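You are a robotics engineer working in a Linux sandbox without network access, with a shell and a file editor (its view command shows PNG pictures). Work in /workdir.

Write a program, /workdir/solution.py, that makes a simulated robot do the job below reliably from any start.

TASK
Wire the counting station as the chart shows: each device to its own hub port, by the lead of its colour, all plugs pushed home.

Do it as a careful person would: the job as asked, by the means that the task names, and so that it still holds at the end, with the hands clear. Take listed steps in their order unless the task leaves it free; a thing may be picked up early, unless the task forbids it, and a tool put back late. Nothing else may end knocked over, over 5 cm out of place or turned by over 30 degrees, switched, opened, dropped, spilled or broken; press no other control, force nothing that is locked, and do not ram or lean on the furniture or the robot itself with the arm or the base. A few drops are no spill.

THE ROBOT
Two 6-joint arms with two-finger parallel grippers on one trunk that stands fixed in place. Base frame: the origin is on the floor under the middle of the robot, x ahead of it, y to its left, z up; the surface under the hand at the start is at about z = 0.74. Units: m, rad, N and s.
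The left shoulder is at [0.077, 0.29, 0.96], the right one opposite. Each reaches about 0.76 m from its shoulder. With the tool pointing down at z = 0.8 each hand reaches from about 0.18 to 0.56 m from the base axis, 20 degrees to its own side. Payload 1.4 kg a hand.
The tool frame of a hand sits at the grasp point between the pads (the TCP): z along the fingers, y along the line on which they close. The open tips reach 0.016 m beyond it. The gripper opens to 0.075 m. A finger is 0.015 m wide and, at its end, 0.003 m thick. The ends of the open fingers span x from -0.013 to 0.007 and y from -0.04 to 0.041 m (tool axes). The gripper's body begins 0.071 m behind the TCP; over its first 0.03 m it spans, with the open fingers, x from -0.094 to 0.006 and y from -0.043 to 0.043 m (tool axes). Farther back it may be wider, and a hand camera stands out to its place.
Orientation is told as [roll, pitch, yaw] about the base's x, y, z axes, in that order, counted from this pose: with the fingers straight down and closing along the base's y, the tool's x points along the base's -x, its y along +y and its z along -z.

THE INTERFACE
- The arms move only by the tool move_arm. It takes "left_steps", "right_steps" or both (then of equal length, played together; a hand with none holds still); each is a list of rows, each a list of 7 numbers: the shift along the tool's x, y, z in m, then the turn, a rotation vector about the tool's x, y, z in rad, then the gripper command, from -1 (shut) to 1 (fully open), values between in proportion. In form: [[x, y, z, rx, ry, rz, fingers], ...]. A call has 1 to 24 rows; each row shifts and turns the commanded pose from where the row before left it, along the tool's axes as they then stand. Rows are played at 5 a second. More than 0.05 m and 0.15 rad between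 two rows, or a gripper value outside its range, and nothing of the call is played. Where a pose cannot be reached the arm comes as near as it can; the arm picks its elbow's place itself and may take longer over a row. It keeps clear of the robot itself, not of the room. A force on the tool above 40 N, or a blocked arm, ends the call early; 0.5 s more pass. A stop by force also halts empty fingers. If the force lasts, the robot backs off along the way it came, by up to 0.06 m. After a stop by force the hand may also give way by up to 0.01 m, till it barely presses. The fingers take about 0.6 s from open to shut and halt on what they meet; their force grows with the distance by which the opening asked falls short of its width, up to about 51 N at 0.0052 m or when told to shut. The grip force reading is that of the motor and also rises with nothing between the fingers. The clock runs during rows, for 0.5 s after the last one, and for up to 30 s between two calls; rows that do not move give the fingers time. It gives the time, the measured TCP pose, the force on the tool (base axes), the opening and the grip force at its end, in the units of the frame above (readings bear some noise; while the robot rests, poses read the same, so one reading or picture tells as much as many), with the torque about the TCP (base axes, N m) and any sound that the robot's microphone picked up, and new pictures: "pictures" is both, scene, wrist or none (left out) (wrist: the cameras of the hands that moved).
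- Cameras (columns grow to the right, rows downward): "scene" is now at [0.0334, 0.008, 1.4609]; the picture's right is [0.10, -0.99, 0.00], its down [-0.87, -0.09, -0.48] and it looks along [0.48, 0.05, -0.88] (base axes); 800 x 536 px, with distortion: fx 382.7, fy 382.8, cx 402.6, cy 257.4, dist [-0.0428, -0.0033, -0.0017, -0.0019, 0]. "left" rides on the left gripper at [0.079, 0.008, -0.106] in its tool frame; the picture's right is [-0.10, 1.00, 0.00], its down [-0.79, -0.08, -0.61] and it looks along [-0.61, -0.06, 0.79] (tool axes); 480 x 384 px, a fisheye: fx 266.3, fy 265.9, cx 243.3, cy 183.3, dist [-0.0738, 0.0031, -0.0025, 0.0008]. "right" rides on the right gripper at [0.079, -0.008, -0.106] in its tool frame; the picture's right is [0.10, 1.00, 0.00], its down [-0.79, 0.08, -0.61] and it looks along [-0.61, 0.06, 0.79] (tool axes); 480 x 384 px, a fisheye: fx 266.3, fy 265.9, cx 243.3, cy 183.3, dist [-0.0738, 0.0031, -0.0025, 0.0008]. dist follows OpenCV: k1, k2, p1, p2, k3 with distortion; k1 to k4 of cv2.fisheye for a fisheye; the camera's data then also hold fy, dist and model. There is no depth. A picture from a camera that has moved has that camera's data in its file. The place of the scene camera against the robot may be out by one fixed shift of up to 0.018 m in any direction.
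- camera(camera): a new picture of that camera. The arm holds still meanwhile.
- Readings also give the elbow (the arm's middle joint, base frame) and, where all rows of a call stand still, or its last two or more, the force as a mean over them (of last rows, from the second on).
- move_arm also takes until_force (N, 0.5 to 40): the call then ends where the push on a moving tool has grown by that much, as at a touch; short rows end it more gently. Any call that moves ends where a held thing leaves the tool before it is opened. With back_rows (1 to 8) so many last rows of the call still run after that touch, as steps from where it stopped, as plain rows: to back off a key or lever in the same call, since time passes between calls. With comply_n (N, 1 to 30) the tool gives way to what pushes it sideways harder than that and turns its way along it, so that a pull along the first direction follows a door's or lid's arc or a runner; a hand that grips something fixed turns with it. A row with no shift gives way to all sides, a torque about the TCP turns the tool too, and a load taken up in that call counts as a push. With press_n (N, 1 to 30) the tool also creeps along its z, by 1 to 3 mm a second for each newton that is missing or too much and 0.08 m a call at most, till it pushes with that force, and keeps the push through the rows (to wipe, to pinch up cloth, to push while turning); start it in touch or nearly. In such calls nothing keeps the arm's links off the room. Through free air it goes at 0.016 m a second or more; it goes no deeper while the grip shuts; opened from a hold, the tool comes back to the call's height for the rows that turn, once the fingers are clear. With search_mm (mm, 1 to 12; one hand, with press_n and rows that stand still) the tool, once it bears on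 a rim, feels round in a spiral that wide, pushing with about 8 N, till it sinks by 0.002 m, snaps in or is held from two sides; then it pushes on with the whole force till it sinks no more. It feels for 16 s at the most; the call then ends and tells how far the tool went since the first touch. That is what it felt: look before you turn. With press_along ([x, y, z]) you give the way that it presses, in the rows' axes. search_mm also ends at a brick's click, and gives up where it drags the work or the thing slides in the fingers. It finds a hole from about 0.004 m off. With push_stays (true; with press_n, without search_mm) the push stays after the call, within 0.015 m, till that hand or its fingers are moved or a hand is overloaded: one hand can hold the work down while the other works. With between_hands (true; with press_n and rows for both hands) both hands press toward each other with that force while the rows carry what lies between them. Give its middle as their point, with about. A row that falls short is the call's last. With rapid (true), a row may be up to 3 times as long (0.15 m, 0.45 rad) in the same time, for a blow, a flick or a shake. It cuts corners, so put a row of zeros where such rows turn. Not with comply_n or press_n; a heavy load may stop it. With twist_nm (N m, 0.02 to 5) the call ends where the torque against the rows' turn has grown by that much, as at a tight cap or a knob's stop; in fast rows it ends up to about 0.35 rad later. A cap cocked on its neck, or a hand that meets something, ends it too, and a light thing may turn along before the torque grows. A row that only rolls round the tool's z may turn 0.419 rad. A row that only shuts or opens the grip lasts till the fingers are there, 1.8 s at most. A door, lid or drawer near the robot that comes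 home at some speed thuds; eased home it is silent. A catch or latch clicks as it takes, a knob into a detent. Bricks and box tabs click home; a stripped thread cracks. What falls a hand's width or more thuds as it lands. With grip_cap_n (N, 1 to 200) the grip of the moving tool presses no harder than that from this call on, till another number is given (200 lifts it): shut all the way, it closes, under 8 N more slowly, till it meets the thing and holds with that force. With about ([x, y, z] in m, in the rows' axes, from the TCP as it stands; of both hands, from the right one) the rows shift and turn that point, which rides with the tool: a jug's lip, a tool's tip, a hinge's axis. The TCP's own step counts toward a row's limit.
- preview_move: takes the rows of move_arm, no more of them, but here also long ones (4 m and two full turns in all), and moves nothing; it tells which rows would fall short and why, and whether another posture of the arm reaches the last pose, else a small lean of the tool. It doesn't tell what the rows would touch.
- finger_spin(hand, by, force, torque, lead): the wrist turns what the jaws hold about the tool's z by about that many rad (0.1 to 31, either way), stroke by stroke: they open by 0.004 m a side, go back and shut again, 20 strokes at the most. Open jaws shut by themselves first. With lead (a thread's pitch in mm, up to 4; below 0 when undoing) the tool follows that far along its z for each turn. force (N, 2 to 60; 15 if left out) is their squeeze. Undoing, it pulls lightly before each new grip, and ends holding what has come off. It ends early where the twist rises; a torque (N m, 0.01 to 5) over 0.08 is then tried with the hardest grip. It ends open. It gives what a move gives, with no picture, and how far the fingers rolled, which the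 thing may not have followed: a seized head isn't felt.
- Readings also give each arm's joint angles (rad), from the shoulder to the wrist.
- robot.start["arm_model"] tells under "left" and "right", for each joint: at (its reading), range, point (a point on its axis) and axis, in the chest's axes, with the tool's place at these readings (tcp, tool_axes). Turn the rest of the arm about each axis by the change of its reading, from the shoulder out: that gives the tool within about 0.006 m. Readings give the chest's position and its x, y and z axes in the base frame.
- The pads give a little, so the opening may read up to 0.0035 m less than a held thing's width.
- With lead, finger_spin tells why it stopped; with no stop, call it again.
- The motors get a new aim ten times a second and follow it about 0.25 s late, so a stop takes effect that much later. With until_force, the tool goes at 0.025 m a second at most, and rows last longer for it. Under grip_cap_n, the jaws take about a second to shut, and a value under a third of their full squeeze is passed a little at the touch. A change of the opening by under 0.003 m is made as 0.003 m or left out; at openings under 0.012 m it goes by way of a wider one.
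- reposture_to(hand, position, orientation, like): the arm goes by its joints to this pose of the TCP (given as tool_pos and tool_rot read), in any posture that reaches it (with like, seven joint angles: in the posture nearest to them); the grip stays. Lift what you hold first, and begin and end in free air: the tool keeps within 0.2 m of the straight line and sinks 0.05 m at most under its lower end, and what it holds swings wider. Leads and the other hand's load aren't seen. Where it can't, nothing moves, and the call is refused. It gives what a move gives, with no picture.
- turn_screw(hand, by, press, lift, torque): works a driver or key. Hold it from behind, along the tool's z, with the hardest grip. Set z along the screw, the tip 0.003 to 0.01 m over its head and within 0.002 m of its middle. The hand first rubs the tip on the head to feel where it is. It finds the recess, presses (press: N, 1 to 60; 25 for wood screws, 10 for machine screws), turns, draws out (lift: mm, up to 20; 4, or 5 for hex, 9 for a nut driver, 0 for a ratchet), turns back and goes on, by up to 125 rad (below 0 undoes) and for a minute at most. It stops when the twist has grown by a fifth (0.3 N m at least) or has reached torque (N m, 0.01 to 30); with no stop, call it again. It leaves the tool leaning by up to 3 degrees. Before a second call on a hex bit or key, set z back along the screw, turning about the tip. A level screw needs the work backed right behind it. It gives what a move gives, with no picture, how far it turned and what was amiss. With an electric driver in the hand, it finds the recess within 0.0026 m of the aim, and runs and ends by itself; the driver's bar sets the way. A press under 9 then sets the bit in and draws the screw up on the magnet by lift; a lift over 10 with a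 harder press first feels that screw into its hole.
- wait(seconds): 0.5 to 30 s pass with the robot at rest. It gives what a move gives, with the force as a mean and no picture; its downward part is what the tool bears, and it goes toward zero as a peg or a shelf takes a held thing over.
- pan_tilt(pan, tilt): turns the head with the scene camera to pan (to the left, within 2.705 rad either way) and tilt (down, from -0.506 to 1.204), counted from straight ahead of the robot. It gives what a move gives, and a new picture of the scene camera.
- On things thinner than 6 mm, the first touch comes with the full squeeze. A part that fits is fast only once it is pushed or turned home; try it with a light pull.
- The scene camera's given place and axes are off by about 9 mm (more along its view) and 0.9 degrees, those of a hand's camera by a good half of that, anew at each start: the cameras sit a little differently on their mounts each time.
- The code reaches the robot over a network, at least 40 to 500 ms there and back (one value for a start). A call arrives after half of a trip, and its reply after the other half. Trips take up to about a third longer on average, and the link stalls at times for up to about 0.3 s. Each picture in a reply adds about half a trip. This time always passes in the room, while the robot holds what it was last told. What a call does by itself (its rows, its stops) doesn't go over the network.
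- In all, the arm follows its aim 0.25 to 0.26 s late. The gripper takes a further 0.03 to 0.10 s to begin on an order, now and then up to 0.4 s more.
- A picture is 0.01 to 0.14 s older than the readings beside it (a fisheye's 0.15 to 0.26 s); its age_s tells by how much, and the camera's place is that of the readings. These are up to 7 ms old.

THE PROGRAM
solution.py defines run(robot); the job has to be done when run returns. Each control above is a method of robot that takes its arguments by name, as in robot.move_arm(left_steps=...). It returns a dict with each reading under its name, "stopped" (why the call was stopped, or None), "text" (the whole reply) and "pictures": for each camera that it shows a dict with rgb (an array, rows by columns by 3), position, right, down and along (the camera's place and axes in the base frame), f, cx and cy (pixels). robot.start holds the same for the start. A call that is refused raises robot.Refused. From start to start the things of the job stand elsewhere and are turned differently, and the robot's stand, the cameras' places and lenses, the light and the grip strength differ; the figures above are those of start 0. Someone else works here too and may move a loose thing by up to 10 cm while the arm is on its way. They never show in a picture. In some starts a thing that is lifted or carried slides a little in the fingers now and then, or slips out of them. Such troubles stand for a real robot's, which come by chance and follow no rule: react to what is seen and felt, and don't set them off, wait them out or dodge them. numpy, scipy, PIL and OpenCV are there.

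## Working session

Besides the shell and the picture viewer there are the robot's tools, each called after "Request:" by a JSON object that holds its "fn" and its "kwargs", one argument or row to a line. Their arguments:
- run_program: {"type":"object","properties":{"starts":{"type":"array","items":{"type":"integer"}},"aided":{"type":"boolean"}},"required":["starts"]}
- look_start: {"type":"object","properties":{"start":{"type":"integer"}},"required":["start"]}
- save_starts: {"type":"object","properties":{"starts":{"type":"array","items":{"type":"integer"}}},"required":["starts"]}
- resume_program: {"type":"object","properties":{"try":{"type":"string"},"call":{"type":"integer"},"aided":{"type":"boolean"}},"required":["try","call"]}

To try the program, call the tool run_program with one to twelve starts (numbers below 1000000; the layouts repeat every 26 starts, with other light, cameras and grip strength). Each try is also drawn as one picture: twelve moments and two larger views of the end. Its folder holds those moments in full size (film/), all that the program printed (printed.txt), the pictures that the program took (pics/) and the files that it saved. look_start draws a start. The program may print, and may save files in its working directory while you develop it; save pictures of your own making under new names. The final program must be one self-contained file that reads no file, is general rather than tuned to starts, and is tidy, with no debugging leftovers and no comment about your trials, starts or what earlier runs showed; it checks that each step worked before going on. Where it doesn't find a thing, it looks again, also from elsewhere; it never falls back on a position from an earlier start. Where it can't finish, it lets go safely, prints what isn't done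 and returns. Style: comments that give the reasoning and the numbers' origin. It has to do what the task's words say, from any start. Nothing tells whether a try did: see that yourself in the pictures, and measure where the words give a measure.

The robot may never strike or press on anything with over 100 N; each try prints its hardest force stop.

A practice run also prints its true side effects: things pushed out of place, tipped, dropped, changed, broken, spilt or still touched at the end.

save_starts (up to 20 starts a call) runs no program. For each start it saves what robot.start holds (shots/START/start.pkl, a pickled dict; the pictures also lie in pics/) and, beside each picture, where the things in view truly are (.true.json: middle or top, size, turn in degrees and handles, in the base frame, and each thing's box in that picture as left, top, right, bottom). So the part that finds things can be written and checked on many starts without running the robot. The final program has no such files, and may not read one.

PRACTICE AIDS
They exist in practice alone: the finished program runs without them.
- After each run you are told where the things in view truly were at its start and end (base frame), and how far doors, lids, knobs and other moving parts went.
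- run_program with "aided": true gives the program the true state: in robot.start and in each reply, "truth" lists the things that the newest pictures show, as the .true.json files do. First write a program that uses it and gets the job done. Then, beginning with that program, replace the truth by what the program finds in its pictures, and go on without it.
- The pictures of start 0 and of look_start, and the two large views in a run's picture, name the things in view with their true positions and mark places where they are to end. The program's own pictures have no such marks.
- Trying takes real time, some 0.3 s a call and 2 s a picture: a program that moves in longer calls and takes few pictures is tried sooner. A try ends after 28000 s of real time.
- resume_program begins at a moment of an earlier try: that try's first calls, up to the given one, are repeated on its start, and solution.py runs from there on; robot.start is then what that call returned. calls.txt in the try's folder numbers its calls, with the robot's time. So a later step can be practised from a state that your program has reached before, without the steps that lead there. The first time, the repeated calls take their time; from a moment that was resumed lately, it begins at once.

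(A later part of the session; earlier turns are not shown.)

```bash
cd /workdir; cat dev/p4_hold.py
```

```text
# ---------------------------------------------------------------------------
# Taking a plug, carrying it and pushing it home
# ---------------------------------------------------------------------------
FINGER_ROOM = 0.013     # opening beyond a plug's width: more than the aim's error, less than a neighbour's gap
PAD_GIVE = 0.001        # by this much the opening reads less than a held plug's width
HELD_AT = -0.0175       # the pads then lie wholly on the body, yet stay off the device when the plug is home
MOST_ROLL = 0.4         # rolled any more, the hand's upper finger would close above a lying plug
LEAN_STEP = 0.006       # so much higher may one finger end than the other: under the thinnest plug's 7.8 mm
ON_EDGE = 0.95          # a plug that is rolled further than this is taken by its broad faces
TRAIL_Z = 0.085         # over the plugs that are home, yet so low that a cable cannot fall on a device
LANE_X = -0.095         # from here back, the hand passes all devices at that height
PUSHES = (12, 19, 25, 30)       # N; plugs need 6 to 24 N by their kind, and get little more than it takes
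ROCKING = [(0.04, 0), (0, 0.04), (-0.04, 0), (0, -0.04)]    # pitch and yaw, rad: about the play of a tip in its port
HOME_GAP = 0.0018       # a plug that is home is flush; one that waits at its catch stands out by 3 mm


def port_frame(port):
    return shift(0, PORTS[port][1], PORT_Z)


def surroundings(view, port, colour):
    """The pixels where a plug at this port has no outline: its label, and the plugs and cables beside it."""
    canvas = np.zeros(view.value.shape, np.float32)
    corners = np.array(list(product([0], (-0.5, 0.5), (-0.5, 0.5)))) * [0, *LABEL_SIZE]
    paint(canvas, view.project(corners + [0, PORTS[port][1], LABEL_Z]))
    return np.max([canvas] + [mask for other, mask in view.masks.items() if other != colour], axis=0)


def widened(mask, pixels=2):
    return cv2.dilate(mask, np.ones((2 * pixels + 1,) * 2))


class Grasp(namedtuple("Grasp", "arm pitch reverse lean", defaults=(False, 0))):
    """A way to take a plug by its sides. Only a hand that is pitched back over the cable can plug it in.

    A hand that leans to a side (+1 or -1) gets past a device; one finger then ends higher, but still beside the plug.
    """

    def roll(self, plug):
        """Pads are too rough to set a rolled plug straight, so the hand rolls with it."""
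        roll = plug.roll - np.copysign(np.pi / 2, plug.roll) * (abs(plug.roll) > ON_EDGE)
        return np.clip(roll, -MOST_ROLL, MOST_ROLL) if abs(roll) > 0.07 else 0

    def opening(self, plug):
        return min(plug.shape.extent(plug.roll - self.roll(plug)) + FINGER_ROOM, OPEN_WIDTH)

    def tool(self, plug):
        """The tool's pose, with the fingers' ends 1 mm over the level of the plug's underside."""
        roll = self.roll(plug) + self.lean * LEAN_STEP / self.opening(plug)
        axes = euler(roll, tilt(plug.frame), heading(plug.frame)) @ hand_axes(0, self.pitch, np.pi * self.reverse)
        end = apply(plug.frame, [-0.010 if self.reverse else -0.016 if plug.kind == "pair" else HELD_AT, 0, 0])
        underside = 0 if end[2] < 0.02 else end[2] - plug.shape.height / 2
        end[2] = underside + 0.001 + abs(np.sin(roll)) * self.opening(plug) / 2
        return pose(axes, end - axes @ FINGER_END)

    def carried(self, plug, frame):
        """The tool's pose once it has carried the plug to this one."""
        return frame @ inverse(plug.frame) @ self.tool(plug)

    def fits(self, plug, boxes, room=0.005, carried_to=None):
        """Whether the hand has room and reach at the plug, or with the plug once that is carried to a pose."""
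        tool = self.tool(plug) if carried_to is None else self.carried(plug, carried_to)
        return (self.arm.clearance(tool, self.opening(plug), boxes) > room
                and self.arm.reaches(tool, shift(0, 0, 0.05) @ tool))


class Hold:
    """A plug that a hand closes on."""

    def __init__(self, grasp, plug):
        self.arm, self.plug, self.grasp = grasp.arm, plug, grasp
        self.held = None        # the plug's frame in the tool's
        self.aim = np.zeros(3)  # what friction and sag take from a move at the port, added to the next one
        self.model = None       # the arm as it was known just before the port; pecks are all reckoned by that one
        self.run_up = None      # joint turns from there to where a peck starts
        self.port = self.witness = None     # where it is being plugged in, and the other arm, which watches that

    def tool(self, frame):
        return frame @ inverse(self.held)

    def check(self):
        if self.arm.width < 0.004:
            raise Trouble("the plug slipped out")

    # -- taking and laying down ---------------------------------------------
    def take(self):
        """From a hover to fingers shut on a lying plug. Each look corrects what the last move missed."""
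        arm = self.arm
        goal = self.grasp.tool(self.plug)
        for _ in range(4):
            arm.opening = self.grasp.opening(self.plug)
            arm.move(shift(0, 0, 0.014) @ goal, speed=0.1)
            arm.settle(shift(0, 0, 0.014) @ goal, 0.002, 2)
            if arm.pose[2, 3] - goal[2, 3] > 0.02:
                raise Trouble("something holds the hand up")
            # Aimed 2 mm too deep, the fingers' ends surely come down on the table.
            view = arm.look(arm.nudge(0, 0, -0.016, 0.04, picture=True))
            # From low down, only its size tells a plug's distance, and its glow falsifies that: keep the hover's.
            grazing = self.grasp.pitch < -0.45 and view.marks >= LEAST_MARKS
            doubt = (0.0003 if grazing else 0.0025, 0.0025)
            seen = self.plug.fit_lying(view, doubt, widened(arm.finger_mask(view), 1))
            if seen.match > 0.45:
                self.plug = seen
            elif self.plug.coloured(view) < 0.15:   # shade or sheen may spoil its outline, but leave some of its colour
                raise Trouble("the plug is not between the fingers")
            goal = self.grasp.tool(self.plug)
            miss = euler(0, 0, -heading(self.plug.frame)) @ (apply(arm.pose, FINGER_END) - apply(goal, FINGER_END))
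            askew = euler(0, 0, -heading(self.plug.frame)) @ rotvec(arm.pose[:3, :3] @ goal[:3, :3].T)
            if abs(miss[0]) < 0.003 and abs(miss[1]) < 0.006 and miss[2] < 0.0035 and abs(askew[0]) < 0.1:
                return self.close()
            if miss[2] > 0.012:     # higher than a finger that has landed on a plug
                break
            arm.nudge(0, 0, 0.035, 0.08)
        raise Trouble("the fingers do not come down beside the plug")

    def take_in_port(self):
        """The same for a plug that sticks in its port. No table stops the fingers there, so they go well past it."""
        goal = shift(0, 0, -0.003) @ self.grasp.tool(self.plug)
        self.arm.move(shift(0, 0, 0.014) @ goal, speed=0.1)
        self.arm.settle(shift(0, 0, 0.014) @ goal, 0.002, 2)
        self.arm.nudge(0, 0, -0.014, 0.04)
        self.arm.settle(goal, 0.001, 3)
        self.close()

    def close(self):
        """Closing pads centre the plug and turn its length along them."""
        arm, held = self.arm, inverse(self.arm.pose) @ self.plug.frame
        arm.squeeze = LIGHT_GRIP
        arm.grip(0, rest=6)
        self.check()
        if self.plug.kind != "pair":    # squeezed hard, two plugs would ride up on each other
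            if arm.width > np.hypot(self.plug.shape.width, self.plug.shape.height) + 0.001:
                raise Trouble("the fingers hold more than the plug")
            arm.squeeze = FIRM_GRIP
            arm.grip(0, rest=2)
        along = unit(held[:3, 0] * [1, 0, 1])
        across = [0, np.sign(held[1, 1]), 0] if self.flush else unit(np.cross(held[:3, 2], along))
        middle = self.plug.shape.middle
        axes = np.c_[along, across, np.cross(along, across)]
        self.held = pose(axes, apply(held, middle) * [1, 0, 1]) @ shift(*-middle)

    @property
    def flush(self):
        """Whether the opening is the plug's width. Held by its corners, or with a cable, it is wider."""
        return -0.0012 < self.arm.width + PAD_GIVE - self.plug.shape.width < 0.0009

    def carry(self, goal, height, lane=True, run_in=(0, 0, 0)):
        """Take the tool up to a height, across (if asked, first back from the devices) and down to this pose."""
        arm = self.arm
        arm.local = np.eye(4)
        up = arm.highest(arm.pose, height)
        out = shift(min(0, LANE_X - up[0, 3]), 0, 0) @ up
        over = arm.highest(shift(*-np.array(run_in)) @ goal, height)
        arm.move(up, *[out][:lane and arm.reaches(out, margin=0.04)],
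                 over if arm.reaches(over, margin=0.04) else arm.highest(goal, height), speed=0.12)
        self.check()
        arm.move(goal, speed=0.1)
        self.check()

    def lay(self):
        """Down until a finger's end is on the table, and let go."""
        arm = self.arm
        arm.touch_down()
        if self.plug.kind != "pair" or arm.width < 0.022:
            return self.let_go()
        pair = self.plug.squeezed(arm.pose @ self.held)
        arm.grip(arm.width + FINGER_ROOM, rest=2)
        view = arm.look(arm.nudge(0, 0, 0.035, 0.08, picture=True))
        seen = pair.fit_lying(view, 0.003, arm.finger_mask(view))
        self.part(seen if seen.match > 0.6 and seen.tidy else pair)

    def let_go(self):
        self.arm.grip(min(self.arm.width + FINGER_ROOM, OPEN_WIDTH), rest=2, may_stop=True)
        self.arm.nudge(0, 0, 0.035, 0.06)

    def part(self, pair):
        """Friction keeps two laid plugs together. Shut fingers go down between their cables and open a gap."""
        arm = self.arm
        between = np.mean([apply(plug.frame, [-BODY - CONE - 0.004, 0, 0]) for plug in pair.plugs], axis=0)
        above = shift(*([*between[:2], 0.014] - apply(arm.pose, FINGER_END))) @ arm.pose
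        arm.opening, arm.squeeze = 0, FIRM_GRIP
        arm.move(shift(0, 0, 0.015) @ above, above, speed=0.06, rest=1)
        arm.settle(above, 0.0015, 3)
        arm.touch_down()
        arm.opening = 0.013
        arm.nudge(0, 0, 0.003, 0.008)   # this takes the weight off the fingers, which would dig in as they slide
        # Pushed at the back only, the plugs would just turn their noses together; so on between the bodies.
        arm.nudge(*0.026 * pair.frame[:2, 0], 0.002, 0.04)
        self.let_go()

    # -- plugging in --------------------------------------------------------
    def measure(self, reply):
        """Where the plug is now. The own camera places the hand; the other sees from the side how the plug has slid.

        Returns where the hand alone has brought the tip, without that slide.
        """
        def covered(view):
            return np.maximum(self.plug.silhouette(view, 5), widened(self.arm.finger_mask(view)))

        self.check()
        self.plug.frame = self.arm.pose @ self.held
        self.arm.look(reply, lambda view: self.plug.silhouette(view, 5), learn=self.tip[0] < -0.002)
        self.plug.frame = self.arm.pose @ self.held
        brought = self.tip
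        view = self.witness.look(hidden=covered)
        hidden = widened(np.maximum(self.arm.finger_mask(view), surroundings(view, self.port, self.plug.colour)), 1)
        # At the port the plug's front merges with the label, so how far it sticks out can only be seen before that.
        clear = brought[0] < -0.002
        along, across, tipped = (0.002, 0.002, 0.08) if clear else (0.0003, 0.001, 0.04)

        def trial(x, z, angle):
            pads = self.plug.frame @ shift(HELD_AT, 0, 0) @ pose(turn([0, angle, 0]), [x, 0, z])
            return (self.plug.moved(pads @ shift(-HELD_AT, 0, 0))
                    .fit(view, [along, 0.0001, across, 0.002, tipped, 0.002], (3, 2, 2), pads, hidden))

        plug = trial(0, 0, 0)
        # In deep shadow there is little outline to fit; the plug then counts as held more or less as before.
        trust = np.clip((plug.match - 0.45) / 0.35, 0, 1)
        if plug.match < 0.7:
            slides = product((0, -0.005, 0.005) if brought[0] < -0.01 else (0,), (0, -0.004, 0.004), (0, -0.25, 0.25))
            slid = max((trial(*slide) for slide in slides), key=lambda other: other.support)
            if slid.match > 0.6 and slid.support > 1.1 * plug.support + 2:
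                plug, trust = slid, 1
        plug.frame = self.plug.frame @ twist_pose(trust * pose_twist(inverse(self.plug.frame) @ plug.frame))
        self.plug, self.held = plug, inverse(self.arm.pose) @ plug.frame
        return brought

    @property
    def tip(self):
        """The end of the plug's tip, counted from the middle of the port's mouth."""
        return apply(inverse(port_frame(self.port)) @ self.plug.frame, [self.plug.shape.tip, 0, 0])

    def joints(self, x, y=0.0, z=0.0, force=0.0, lean=(0, 0)):
        """The joint commands that bring the tip to this place, along the port or leaning from it, and push."""
        tip = shift(self.plug.shape.tip, 0, 0)
        goal = port_frame(self.port) @ pose(euler(0, *lean), self.aim + [x, y, z]) @ inverse(tip)
        joints = self.model.joints_for(self.tool(goal))
        return joints + self.model.wind_up(joints, (self.held @ tip)[:3, 3], [force, 0, 0])

    def go(self, way, speeds, picture=True):
        arm = self.arm
        rows = arm.rows_to([arm.chain(joints)[0] for joints in way], speeds)
        return arm.play(rows + [np.zeros(6)], picture, may_stop=True)

    def peck(self, y, z):
        """Draw back, come in slowly and press with some 9 N, which takes a tip that is in the mouth a little way in."""
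        near = self.joints(-0.003, y, z)
        miss = self.measure(self.go([self.joints(-0.01, y, z), near + self.run_up, near + self.run_up, near,
                                     self.joints(0.004, y, z, 1), self.joints(0.004, y, z, 6)],
                                    [0.09, 0.06, 0.06, 0.025, 0.015, 0.05]))[1:] - [y, z]
        # A tip that misses the mouth skids some 2 mm further off as it is pressed, so only a part is made up for.
        self.aim[1:] -= np.sign(miss) * np.clip(np.abs(miss) - 0.0024, 0.4 * np.abs(miss), 0.003)

    @property
    def snapped(self):
        return "snap" in " ".join(self.arm.sounds)

    def entered(self, depth):
        """Whether the tip is in the mouth: seen that deep, or so well centred that rather its depth is misread."""
        off = np.linalg.norm(self.tip[1:])
        return off < 0.0025 and self.tip[0] > (depth if off > 0.0008 else -0.001)

    def push(self):
        """Push ever harder until the plug snaps in, which tells that it is home. False on the rim or if it binds."""
        for force in PUSHES:
            if self.snapped:
                break
            depth = self.tip[0]
            # Rocking frees a tip that binds, and the joints too, whose friction would keep back some 5 N of the push.
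            leans = [(0, 0), *(ROCKING if force > 20 else []), (0, 0)]
            way = [self.joints(depth + 0.002, force=force, lean=lean) for lean in leans]
            reply = self.go(way + [self.joints(depth, force=3)], 0.07)
            if not self.snapped:
                self.measure(reply)
                if not self.entered(min(0.0022, depth + 0.0003)):    # on the rim it gets no further, or skids off
                    break
        return self.snapped

    def insert(self, port, witness):
        """Find the port by pecks, each aimed by pictures of the last, and push the plug home."""
        arm, self.port, self.witness = self.arm, port, witness
        arm.sounds.clear()
        self.measure(None)
        # If every joint comes in from the same side each time, its friction leaves the same error each time.
        self.model = arm
        near = self.joints(-0.003)
        turns = self.joints(-0.018) - near
        self.run_up = np.copysign(np.maximum(np.abs(turns), FRICTION_SPAN), turns)
        if self.tip[0] < -0.002:
            self.measure(self.go([near + self.run_up] * 2 + [near], [0.06, 0.06, 0.025]))
        tip = apply(self.held, [self.plug.shape.tip, 0, 0])
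        self.model, self.aim[1:] = copy(arm), (apply(arm.base @ arm.command, tip) - apply(arm.base @ arm.read, tip))[1:]
        # The mouth catches a tip within about 1 mm. Each miss makes the port less likely to be just there.
        spots = np.array(list(product(np.arange(-6, 7), repeat=2))) * 0.0005
        odds = (1 + ((spots / 0.001) ** 2).sum(1)) ** -2
        faults = 0
        for count in range(16):
            # A tip that seems to be on the rim is pushed now and then too, since its depth may be misread.
            if (self.snapped or self.entered(0.0008 if count % 4 < 3 else -0.002)) and self.push():
                # Slack first: joints that are still wound up would jerk the opening fingers into the device.
                self.go([self.joints(self.plug.shape.tip)], 0.05, picture=False)
                return self.let_go()
            if count:
                odds *= 1 - 0.7 * np.exp(-((spots - self.tip[1:]) ** 2).sum(1) / 0.001 ** 2)
                faults += abs(self.tip[0]) > 0.004
                if arm.clearance(self.tool(port_frame(port)), arm.width, DEVICES) < 0.001:
                    raise Trouble("the plug has tipped in the fingers, which now reach the device before it is home")
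            if faults == 3:
                raise Trouble("the plug binds, or something is in its way")
            self.peck(*spots[odds.argmax()])
        raise Trouble("the tip does not find the port")
```

```bash
cd /workdir; cat dev/p5_job.py
```

```text
# ---------------------------------------------------------------------------
# The job
# ---------------------------------------------------------------------------
TABLE_AREA = (-0.205, 0.14, -0.62, 0.62)    # where leads are looked for: from the table's edge to the chart
NARROW = 0.011          # a finger does not get between two plugs that lie closer than this
ROUNDS = 3
FLATTEST = -0.78        # with a hand pitched back this far, its camera is 1 cm over the table
MOST_BEND = 0.9         # a plug that is laid down further round from its cable's pull flips when it is let go
TIP_OVER = 0.8          # a plug on edge falls over from 0.5 to 0.7 rad on, by its kind
SPRING_BACK = 0.7       # else it turns back by about this share of that angle
CALIBRATION_POSES = [   # x, y, z, pitch, yaw for the left hand: they show labels and move every joint
    (-0.13, 0.14, 0.13, -0.5, -0.2), (-0.13, 0.22, 0.07, -0.55, -0.9), (-0.07, 0.05, 0.05, -0.65, 0),
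    (-0.12, 0, 0.06, -0.4, 0.8), (-0.11, 0.06, 0.11, -0.1, 0)]
SPARE_POSES = [(-0.15, y, 0.1, -0.2, 0) for y in (0.1, 0.2, 0.02, 0.3, 0.15, 0.25)]


class Lead:
    def __init__(self, colour, ports):
        self.colour = colour
        self.hub, self.device = sorted(ports, key=lambda port: PORTS[port][0] != "hub")
        self.ports = [self.hub, self.device]
        self.side = np.sign(PORTS[self.device][1])
        # Every cable is 0.10 to 0.13 m longer than the way between its ports.
        self.length = abs(PORTS[self.hub][1] - PORTS[self.device][1]) + 0.12
        self.long = self.length > 0.3
        self.cells = np.zeros((0, 2))   # where the head camera last saw its colour on the table
        self.loose = []                 # and its plugs there
        self.staged = False             # whether it lies as well as a carry by both plugs can make it
        self.tipping = 1                # the way that a plug on edge is tipped over next
        self.wrong = []                 # readings of plugs that the fingers or a closer look disproved


class Job:
    def __init__(self, robot):
        self.robot = robot
        self.arms = [Arm(robot, "left"), Arm(robot, "right")]
        self.station, self.view, self.hold, self.leads = None, None, None, []
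        self.plugged = {}       # the plugs that are in their ports, home or not, as last seen
        self.failed = set()     # the grasps that have failed since the last one that held
        self.home = set()       # the ports whose plug was pushed home and has been flush at every look since

    # -- looking ------------------------------------------------------------
    def prepare(self):
        """Find the station, and learn each arm's errors from its labels."""
        for arm in self.arms:
            arm.opening = OPEN_WIDTH
            arm.park()
        for head in (None, (0, 1.0), (0.3, 1.0), (-0.3, 1.0), (0, 0.75)):
            reply = self.robot.pan_tilt(pan=head[0], tilt=head[1]) if head else self.robot.camera(camera="scene")
            self.view = View(reply["pictures"]["scene"])
            self.station = find_station(self.view)
            if self.station:
                break
        else:
            raise Trouble("the station is not in sight")
        self.leads = [Lead(colour, [port for port, own in enumerate(self.station.colours) if own == colour])
                      for colour in COLOURS]
        for arm in self.arms:
            arm.station, arm.base = self.station, inverse(self.station.frame)
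            for count, (x, y, z, pitch, yaw) in enumerate(CALIBRATION_POSES + SPARE_POSES):
                if count >= len(CALIBRATION_POSES) and arm.fingertip_pixels() is not None:
                    break
                arm.local = np.eye(4)
                goal = pose(hand_axes(0, pitch, yaw * arm.sign), [x, y * arm.sign, z])
                arm.note_fingertips(arm.look(arm.move(goal, picture=True)))
            arm.park()

    def survey(self):
        """A head picture with both arms out of the way."""
        if any("pop" in sound for arm in self.arms for sound in arm.sounds):    # a plug has come out somewhere
            self.inspect_all()
        self.clear_hands()
        view = View(self.robot.camera(camera="scene")["pictures"]["scene"])
        view.pose, self.view = self.view.pose, view
        free = 1 - device_mask(view)
        for lead in self.leads:
            # A cable is two pixels wide here and pales by the blur; specks of grain are shorter than it.
            tinted = (view.tints[lead.colour] * free > 0.7).astype(np.uint8)
            _, parts, sizes, _ = cv2.connectedComponentsWithStats(tinted)
            pixels = np.argwhere((parts > 0) & (sizes[parts, cv2.CC_STAT_AREA] > 12))[:, ::-1]
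            cells = view.on_level(pixels, 0.004)[:, :2] if len(pixels) else np.zeros((0, 2))
            lead.cells = cells[np.all((cells > TABLE_AREA[::2]) & (cells < TABLE_AREA[1::2]), axis=1)]

    def look_down(self, x, y):
        """A picture from a hand that points down: finer than the head's, and it shows what is beside the devices."""
        arm = self.engage(self.arms_for(y)[0])
        arm.opening = OPEN_WIDTH
        poses = [pose(hand_axes(0, pitch, 0), [x + 0.1 * pitch, y, SAFE_Z]) for pitch in (0, -0.1, -0.2, -0.35)]
        goal = next((goal for goal in poses if arm.reaches(goal, margin=0.04)), poses[-1])
        view = arm.look(arm.travel(goal, picture=True))
        return view, arm.finger_mask(view)

    def seated(self, view, hidden, port):
        """The plug that this picture shows in the port, or None. One that has left the hand may hang by its tip."""
        colour, kind, mouth = self.station.colours[port], PORTS[port][2], port_frame(port)
        hidden = widened(np.maximum(hidden, surroundings(view, port, colour)), 1)

        def trial(gap, droop, yaw, spread):
            pivot = mouth @ pose(euler(0, -droop, yaw))
            return Plug(colour, kind, pivot @ shift(-gap, 0, 0)).fit(view, spread, (3, 2, 2), pivot, hidden)

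        plug = max((trial(gap, 0, 0, [0.003, 0.0003, 0.0002, 0.02, 0.01, 0.02]) for gap in (0, 0.003, 0.006, 0.009)),
                   key=lambda plug: plug.match + 10 * plug.frame[0, 3])
        if plug.match < 0.75:
            hanging = max((trial(SHAPES[kind].tip * out, droop, yaw, [0.001, 0.0005, 0.0005, 0.03, 0.1, 0.1])
                           for out, droop, yaw in product((0.4, 0.8), (0.1, 0.3, 0.5, 0.7), (0, -0.2, 0.2))),
                          key=lambda plug: plug.support)
            if hanging.match > max(0.6, plug.match + 0.15):
                return hanging
        return plug if plug.match > 0.45 else None

    def inspect(self, *ports):
        """See from above which of these neighbouring ports hold a plug, and whether it is still flush."""
        self.let_go()
        middle, seen, flush = np.mean([PORTS[port][1] for port in ports]), {}, set()
        for x, y in ((-0.04, 0), (-0.05, 0.06), (-0.05, -0.06)):
            view, hidden = self.look_down(x, middle + y)
            for port in set(ports) - flush:
                plug = self.seated(view, hidden, port)
                if plug:
                    seen[port] = plug
                    # A round plug has next to no shoulder, so its outline tells its depth less well.
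                    if -plug.frame[0, 3] < HOME_GAP * (2 if plug.shape.round else 1):
                        flush.add(port)
            if flush >= self.home & set(ports):
                break
        self.home -= set(ports) - flush
        self.plugged = {**{port: plug for port, plug in self.plugged.items() if port not in ports}, **seen}

    def inspect_all(self):
        for arm in self.arms:
            arm.sounds.clear()
        for port in range(0, len(PORTS), 2):
            self.inspect(port, port + 1)

    def loose_plugs(self, lead, view, hidden=0, area=TABLE_AREA):
        """The lead's plugs that lie in an area of this picture, by their ports."""
        hidden = np.maximum(hidden, device_mask(view))
        for plug in self.plugged.values():
            hidden = np.maximum(hidden, plug.silhouette(view, 2))
        ports = [port for port in lead.ports if port not in self.plugged]
        kinds = [PORTS[port][2] for port in ports]
        readings = [plug for plug in search(view, lead.colour, kinds, hidden, area)
                    if not any(plug.kind == other.kind and np.linalg.norm(plug.middle - other.middle) < 0.012
                               for other in lead.wrong)]
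        return dict(zip(ports, share_out(readings, kinds).values()))

    def seek(self, lead, y):
        return self.loose_plugs(lead, *self.look_down(-0.07, y), (*TABLE_AREA[:2], y - 0.16, y + 0.16))

    def find(self, lead, *ports):
        """The plugs for these ports, from the head picture or else from closer by."""
        plugs = self.loose_plugs(lead, self.view)
        near = np.median(lead.cells[:, 1]) if len(lead.cells) else PORTS[ports[0]][1]
        for y in sorted((0.45, 0.27, 0.09, -0.09, -0.27, -0.45), key=lambda y: abs(y - near)):
            if not all(plugs[port] for port in ports):
                plugs = self.seek(lead, y)
        if not all(plugs[port] for port in ports):
            lead.wrong.clear()
            raise Trouble("a plug is not in sight")
        lead.loose = [plug for plug in plugs.values() if plug]
        return [plugs[port] for port in ports]

    def other(self, arm):
        return self.arms[arm is self.arms[0]]

    def engage(self, arm):
        self.other(arm).park()
        return arm

    # -- planning -----------------------------------------------------------
    def boxes(self, but=None):
        """What the hand has to keep clear of: the devices and the plugs in them."""
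        plugs = [(-BODY - CONE, 0, PORTS[port][1] - 0.009, PORTS[port][1] + 0.009, 0, PORT_Z + 0.006, 0)
                 for port in self.plugged if port != but]
        return np.array([*DEVICES, *plugs])

    def arms_for(self, *ys):
        return self.arms if sum(ys) > 0 else self.arms[::-1]

    def grasps(self, plug, y=0.0):
        """The ways to take a plug or a pair, by classes: upright with room to spare first, those that failed last."""
        arms, boxes = self.arms_for(plug.middle[1], y), self.boxes()
        for failed, (room, leans) in product((False, True), ((0.005, [0]), (0.005, [1, -1]), (0.001, [0, 1, -1]))):
            grasps = [Grasp(arm, pitch, reverse, lean)
                      for lean, pitch, reverse, arm in product(leans, (-0.3, -0.6, 0, FLATTEST), (False, True), arms)]
            grasps = [grasp for grasp in grasps if (grasp in self.failed) == failed and grasp.fits(plug, boxes, room)]
            if grasps:
                yield grasps

    def plugging_grasps(self, plug, port):
        """The grasps with which this plug could be pushed home."""
        grasps = [Grasp(arm, pitch) for arm in self.arms_for(plug.middle[1], PORTS[port][1])
                  for pitch in (-0.7, -0.75, -0.6, -0.5, FLATTEST)]
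        return [grasp for grasp in grasps if abs(plug.roll) < MOST_ROLL + 0.05
                and grasp.fits(plug, self.boxes(port), 0.002, port_frame(port))]

    def direct_grasp(self, plug, port):
        """One of those with which it can also be taken, or None."""
        grasps = [grasp for grasp in self.plugging_grasps(plug, port) if grasp not in self.failed]
        boxes = self.boxes(port)
        return next((grasp for room in (0.005, 0.001) for grasp in grasps if grasp.fits(plug, boxes, room)), None)

    def clutter(self, lead, plug):
        """All that lies on the table but for this plug and its cable."""
        return cKDTree(np.concatenate(
            [other.cells for other in self.leads if other is not lead] + [[[1.0, 0]]]
            + [mate.footprint / 1000 for mate in lead.loose if mate.kind != plug.kind]))

    def within_length(self, lead, place):
        """Whether the cable reaches this place without tugging at a plug that is in its port."""
        return all(np.hypot(place[0] + BODY + CONE, place[1] - PORTS[port][1]) < lead.length - 0.05
                   for port in lead.ports if port in self.plugged)

    def spots(self, lead, plug):
        """Places to lay a plug down at, the best first, each with the heading that the plug will come to rest in."""
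        taken = self.clutter(lead, plug)
        behind, boxes, spots = apply(plug.frame, [-0.13, 0, 0]), self.boxes(), []
        for x, y in product((-0.07, -0.09, -0.11, -0.13), np.arange(-0.45, 0.46, 0.015)):
            drawn = np.array([x, y]) - behind[:2]
            pull = np.arctan2(drawn[1], drawn[0])
            for bend in np.linspace(-MOST_BEND, MOST_BEND, 9):
                spot = lying(plug.colour, plug.kind, (x, y), pull + bend)
                cover = apply(spot.frame, np.outer(np.arange(0.01, -0.06, -0.015), [1, 0, 0]))
                if not self.within_length(lead, cover[-1]):
                    continue
                gaps = np.minimum(taken.query(cover[:, :2])[0], box_gaps(cover, boxes))
                rest = wrap(pull + (1 - SPRING_BACK) * bend)
                cost = (np.maximum(0, 0.03 - gaps).sum() + 0.3 * np.linalg.norm(spot.middle - plug.middle)
                        + max(0, 0.11 - np.linalg.norm(drawn))      # a cable can be drawn but not pushed
                        + 0.03 * abs(rest) + 0.02 * bend ** 2)
                spots.append((cost, len(spots), spot, rest, wrap(pull - heading(plug.frame)) + bend))
        return [entry[2:] for entry in sorted(spots)[:500]]

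    def detour(self, lead, plug, port):
        """A grasp, and the tool's pose at a free spot from which the plug can then be taken for plugging in."""
        boxes, spots = self.boxes(), self.spots(lead, plug)
        later = self.plugging_grasps(lying(plug.colour, plug.kind, plug.middle, 0), port)
        # The hand rolls a plug level, or one on edge past its tipping point: the other way if that did not last.
        rolls = [0] if abs(plug.roll) < ON_EDGE else [plug.roll + TIP_OVER * lead.tipping * way for way in (1, -1)]
        for grasps in self.grasps(plug):
            yaws = [hand_angles(grasp.tool(plug))[2] for grasp in grasps]
            # Best with room for a swing of 17 degrees either way; at the least, a step in the right direction.
            for roll, swings, (spot, rest, turned) in product(rolls, ((-0.3, 0.3), (0,), ()), spots):
                spot = lying(plug.colour, plug.kind, spot.middle, heading(spot.frame), roll)
                # The hand has to go round the way that the cable does, or it winds the cable up.
                grasp = next((grasp for grasp, yaw in zip(grasps, yaws) if abs(yaw + turned) < np.pi
                              and grasp.fits(plug, boxes, carried_to=spot.frame)), None)
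                laid = (lying(plug.colour, plug.kind, spot.middle, rest + swing) for swing in swings)
                if grasp and all(any(next_grasp.fits(way, boxes) for next_grasp in later) for way in laid):
                    return grasp, grasp.carried(plug, spot.frame)
        raise Trouble("no grasp reaches the plug")

    # -- acting -------------------------------------------------------------
    def hover(self, grasp, plug):
        """A picture from 5 cm over a grasp; a little aside where a device is close, as the aim is not yet exact."""
        arm = self.engage(grasp.arm)
        arm.opening = grasp.opening(plug)
        goals = [shift(x, y, 0.05) @ grasp.tool(plug) for x, y in ((0, 0), (-0.01, 0), (0, 0.01), (0, -0.01))]
        goal = max(goals, key=lambda goal: (arm.reaches(goal, margin=0.04),
                                            min(arm.clearance(goal, arm.opening, self.boxes()), 0.01)))
        return arm.look(arm.travel(goal, picture=True))

    def fetch(self, lead, port, plug):
        """Take a loose plug. Returns the spot to lay it at, or None if it can go straight into its port."""
        for _ in range(4):
            grasp, spot = self.direct_grasp(plug, port), None
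            if not grasp:
                grasp, spot = self.detour(lead, plug, port)
            seen = plug.found_again(self.hover(grasp, plug))
            if seen.match < 0.55:
                seen = self.seek(lead, np.clip(plug.middle[1], -0.45, 0.45))[port]
                if not seen:
                    lead.wrong.append(plug)
                    raise Trouble("the plug is not where it was seen")
                plug = seen
                continue
            planned, plug = plug, seen
            if (grasp.fits(plug, self.boxes(), 0.001) and abs(np.sin(plug.roll - planned.roll)) < MOST_ROLL
                    and np.linalg.norm(plug.middle - planned.middle) < 0.02):
                break
        else:
            raise Trouble("the looks at the plug do not agree")
        self.hold = hold = Hold(grasp, plug)
        hold.take()
        self.failed.clear()
        hold.check()
        if spot is None and not hold.flush:
            if abs(grasp.arm.width + PAD_GIVE - SHAPES[PORTS[sum(lead.ports) - port][2]].width) < 0.0008:
                lead.wrong.append(plug)     # it is the lead's other plug
            raise Trouble(f"the fingers hold {1000 * grasp.arm.width:.1f} mm, which is not the plug's width")
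        lead.wrong.clear()
        if abs(plug.roll) > ON_EDGE:
            lead.tipping *= -1
        return spot

    def way_to(self, goal):
        """The height for carrying one plug, and whether by the lane. Low is best: lifted, it twists its lead over."""
        low, high = sorted((goal[1, 3], self.hold.arm.pose[1, 3]))
        crossing = any(low - 0.02 < PORTS[port][1] < high + 0.02 for port in self.plugged)
        return (TRAIL_Z, True) if crossing else (PORT_Z + 0.014, False)

    def lay_at(self, spot):
        self.hold.carry(shift(0, 0, 0.015) @ spot, *self.way_to(spot))
        self.hold.lay()
        self.hold = None

    def watch(self, arm, port):
        """Bring this hand's camera to see the port from the side, over the cables and clear of the other hand."""
        arm.opening = 0.02
        for gap, pitch, yaw in product((0.135, 0.16), (-0.75, -0.5), (1.2, 1.0, 0.8)):
            axes = hand_axes(0, pitch, -yaw * arm.sign)
            end = np.array([-0.025 - gap / np.tan(yaw), PORTS[port][1] + gap * arm.sign, 0.08])
            goal = pose(axes, end - axes @ FINGER_END)
            if arm.reaches(goal) and arm.clearance(goal, arm.opening, self.boxes()) > 0.01:
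                try:
                    arm.travel(goal, 0.11, rest=1)
                    return arm
                except Trouble:     # the robot keeps its arms further apart than that
                    continue
        raise Trouble("the other hand cannot watch the port")

    def plug_in(self, port):
        """Push the held plug home, and see that it stays when the hand is off."""
        witness = self.watch(self.other(self.hold.arm), port)
        self.hold.insert(port, witness)
        self.plugged[port], self.hold = self.hold.plug, None
        self.home.add(port)
        witness.park()
        self.inspect(port)

    def retake(self, port):
        """A plug sticks in its port but is not home: push it on if it is straight, else draw it out and lay it down."""
        level = self.plugged.pop(port).moved(shift(-0.003, 0, 0) @ port_frame(port))
        grasp = self.direct_grasp(level, port)
        if not grasp:
            raise Trouble("no grasp reaches the plug in its port")
        view = self.hover(grasp, level)
        plug = self.seated(view, grasp.arm.finger_mask(view), port)
        if not plug:
            raise Trouble("the plug is not in its port after all")
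        # The hand cannot pitch back with a drooping plug: its camera would be in the table.
        self.hold = Hold(grasp._replace(pitch=grasp.pitch - tilt(plug.frame)), plug)
        self.hold.take_in_port()
        if abs(tilt(plug.frame)) > 0.15:
            return self.let_go()
        self.plug_in(port)

    def connect(self, lead, port):
        """One step towards having this plug home: turn it the right way, plug it in, or push it the last bit."""
        if port in self.plugged:
            return self.retake(port)
        plug, = self.find(lead, port)
        pair = Pair(lead.loose) if len(lead.loose) == 2 else None
        if pair and pair.tidy and pair.gap < NARROW:
            return self.separate(pair)
        spot = self.fetch(lead, port, plug)
        if spot is not None:
            return self.lay_at(spot)
        goal = self.hold.tool(shift(-0.018 - self.hold.plug.shape.tip, 0, 0) @ port_frame(port))
        self.hold.carry(goal, *self.way_to(goal))
        self.plug_in(port)

    def bay(self, lead):
        """The y at which a lead is laid out: its first plug then goes straight in, and leaves room at the second."""
        return PORTS[lead.device][1] + 0.034 if lead.long else PORTS[lead.hub][1] - 0.034

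    def crowding(self, lead, frame):
        """How much of other leads lies where this one would, with its plugs at that frame."""
        x, y, _ = apply(inverse(frame), np.concatenate(
            [np.pad(other.cells, ((0, 0), (0, 1))) for other in self.leads if other is not lead])).T
        return np.count_nonzero((np.abs(y) < 0.048) & (x < 0.03) & (x > (-0.07 if lead.long else -0.15)))

    def covering(self, lead):
        """How much of other leads lies between this one's ports. A plug there would be lifted through its loop."""
        low, high = sorted(PORTS[port][1] for port in lead.ports)
        return sum(np.count_nonzero((low - 0.02 < other.cells[:, 1]) & (other.cells[:, 1] < high + 0.02))
                   for other in self.leads if other is not lead)

    def berth(self, lead, pair, yaw):
        """The frame to lay a pair at: its bay if that is free, else a free place outside the other short lead's."""
        def frame(y):
            return pose(euler(0, 0, yaw), [-0.05 - 0.045 * abs(np.sin(yaw)), y, 0.005]) @ shift(BODY / 2, 0, 0)

        bays = [self.bay(other) for other in self.leads if other is not lead and not other.long]
        places = [y for y in self.bay(lead) + np.arange(-0.4, 0.401, 0.01)
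                  if abs(y) < 0.4 and all(abs(y - bay) > 0.1 for bay in bays) and (y * lead.side > 0 or not lead.long)]
        return frame(min(places, key=lambda y: abs(y - self.bay(lead)) + 0.02 * self.crowding(lead, frame(y))))

    def approach(self, grasp, pair):
        """Bring the hand over a pair, and see from there that the grasp still suits it."""
        pair = pair.found_again(self.hover(grasp, pair))
        if pair.match < 0.55 or not pair.tidy:
            raise Trouble("the lead is not as it was seen")
        if not grasp.fits(pair, self.boxes(), 0.001):
            self.failed.add(grasp)
            raise Trouble("from close by, the grasp does not suit the lead")
        self.hold = Hold(grasp, pair)
        return pair

    def separate(self, pair):
        grasps = next(self.grasps(pair), None)
        if not grasps:
            raise Trouble("no grasp reaches the lead")
        pair = self.approach(grasps[0], pair)
        self.hold.part(pair)
        self.hold = None

    def lay_out(self, lead):
        """Carry a whole lead by both plugs to its bay, facing the devices as nearly as a hand can turn it."""
        pair, boxes = Pair(self.find(lead, *lead.ports)), self.boxes()
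        if not pair.tidy:
            lead.staged = True
            return
        # A long lead lies aslant, with its loop to the outside: the table is not deep enough for it.
        berths = [self.berth(lead, pair, yaw) for yaw in -lead.side * np.arange(0.5 * lead.long, 1.9, 0.1)]
        if pair.middle[0] > -0.06:      # from beside a device it may have to be drawn into the open first
            berths.append(shift(-0.05, 0, 0) @ pair.frame)
        berth, grasp = next(((berth, grasp) for grasps in self.grasps(pair, self.bay(lead)) for berth in berths
                             for grasp in grasps if grasp.fits(pair, boxes, carried_to=berth)), (None, None))
        if not grasp:
            raise Trouble("no grasp reaches the lead")
        twist = pose_twist(inverse(berth) @ pair.frame)
        if np.linalg.norm(twist[:2]) < 0.025 and abs(twist[5]) < 0.45:
            lead.staged = True
            return
        goal = grasp.carried(pair, berth)
        self.approach(grasp, pair)
        self.hold.take()
        self.failed.clear()
        # The loop hangs clear of the table on the way, and is then drawn out behind the plugs.
        height, run_in = (0.2, 0.07) if lead.long and abs(twist[5]) > 1.2 else (0.1, 0.04)
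        self.hold.carry(shift(0, 0, 0.012) @ goal, height, run_in=run_in * berth[:3, 0])
        self.hold.lay()
        self.hold = None

    def let_go(self):
        """After trouble: set down what a hand holds, well back from the devices."""
        hold, self.hold = self.hold, None
        if not hold:
            return
        arm = hold.arm
        if hold.held is None:
            self.failed.add(hold.grasp)
        if arm.opening == 0 and arm.width > 0.004 and apply(arm.pose, FINGER_END)[2] > 0.012:
            arm.nudge(min(0, -0.09 - arm.pose[0, 3]), 0, 0, 0.05)
            hold.lay()
        else:
            hold.let_go()

    def clear_hands(self):
        self.let_go()
        for arm in self.arms:
            arm.park()

    def attempt(self, step, *arguments):
        """Whether a step went through. A picture that shows too little can also make a fit fail."""
        try:
            step(*arguments)
            return True
        except (Trouble, self.robot.Refused, ValueError, cv2.error) as trouble:
            print("Setback:", trouble)
            return False

    def afresh(self, step, *arguments):
        """Attempt a step with empty hands, on a new head picture."""
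        return self.attempt(self.survey) and self.attempt(step, *arguments)

    def stage(self, lead):
        """A wrist turns so little that a long lead takes up to three carries, and each of them may fail."""
        lead.staged = any(port in self.plugged for port in lead.ports)
        for _ in range(7):
            if not lead.staged:
                self.afresh(self.lay_out, lead)

    def wire(self, lead):
        """The plug that lies before its port goes in first; the other's long way then leaves no end loose."""
        for port in lead.ports[::-1] if lead.long else lead.ports:
            for _ in range(7):
                if port not in self.home and not self.afresh(self.connect, lead, port):
                    self.attempt(self.inspect, port)    # the plug may have stayed in the port

    def work(self):
        if not (self.attempt(self.prepare) or self.attempt(self.prepare)):
            return
        self.attempt(self.survey)
        # The short leads lie on each other's side, so the first may have to wait beside its bay for the second.
        first, second = sorted((lead for lead in self.leads if not lead.long),
                               key=lambda lead: self.crowding(lead, shift(-0.036, self.bay(lead), 0)))
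        for _ in range(ROUNDS):
            for lead in (first, second, first):
                self.stage(lead)
            for lead in sorted(self.leads, key=lambda lead: np.inf if lead.long else self.covering(lead)):
                if lead.long:
                    self.stage(lead)
                self.wire(lead)
            self.attempt(self.inspect_all)
            if len(self.home) == len(PORTS):
                break

    def report(self):
        colours = self.station.colours if self.station else ["unseen"] * len(PORTS)
        missing = [f"the {colour} lead at the {name}" for port, ((name, _, _), colour) in enumerate(zip(PORTS, colours))
                   if port not in self.home]
        print("Not plugged home: " + ", ".join(missing) + "." if missing else "All eight plugs are home.")


def run(robot):
    job = Job(robot)
    try:
        job.work()
    finally:
        if not job.attempt(job.clear_hands):
            job.attempt(job.clear_hands)
        job.report()
```

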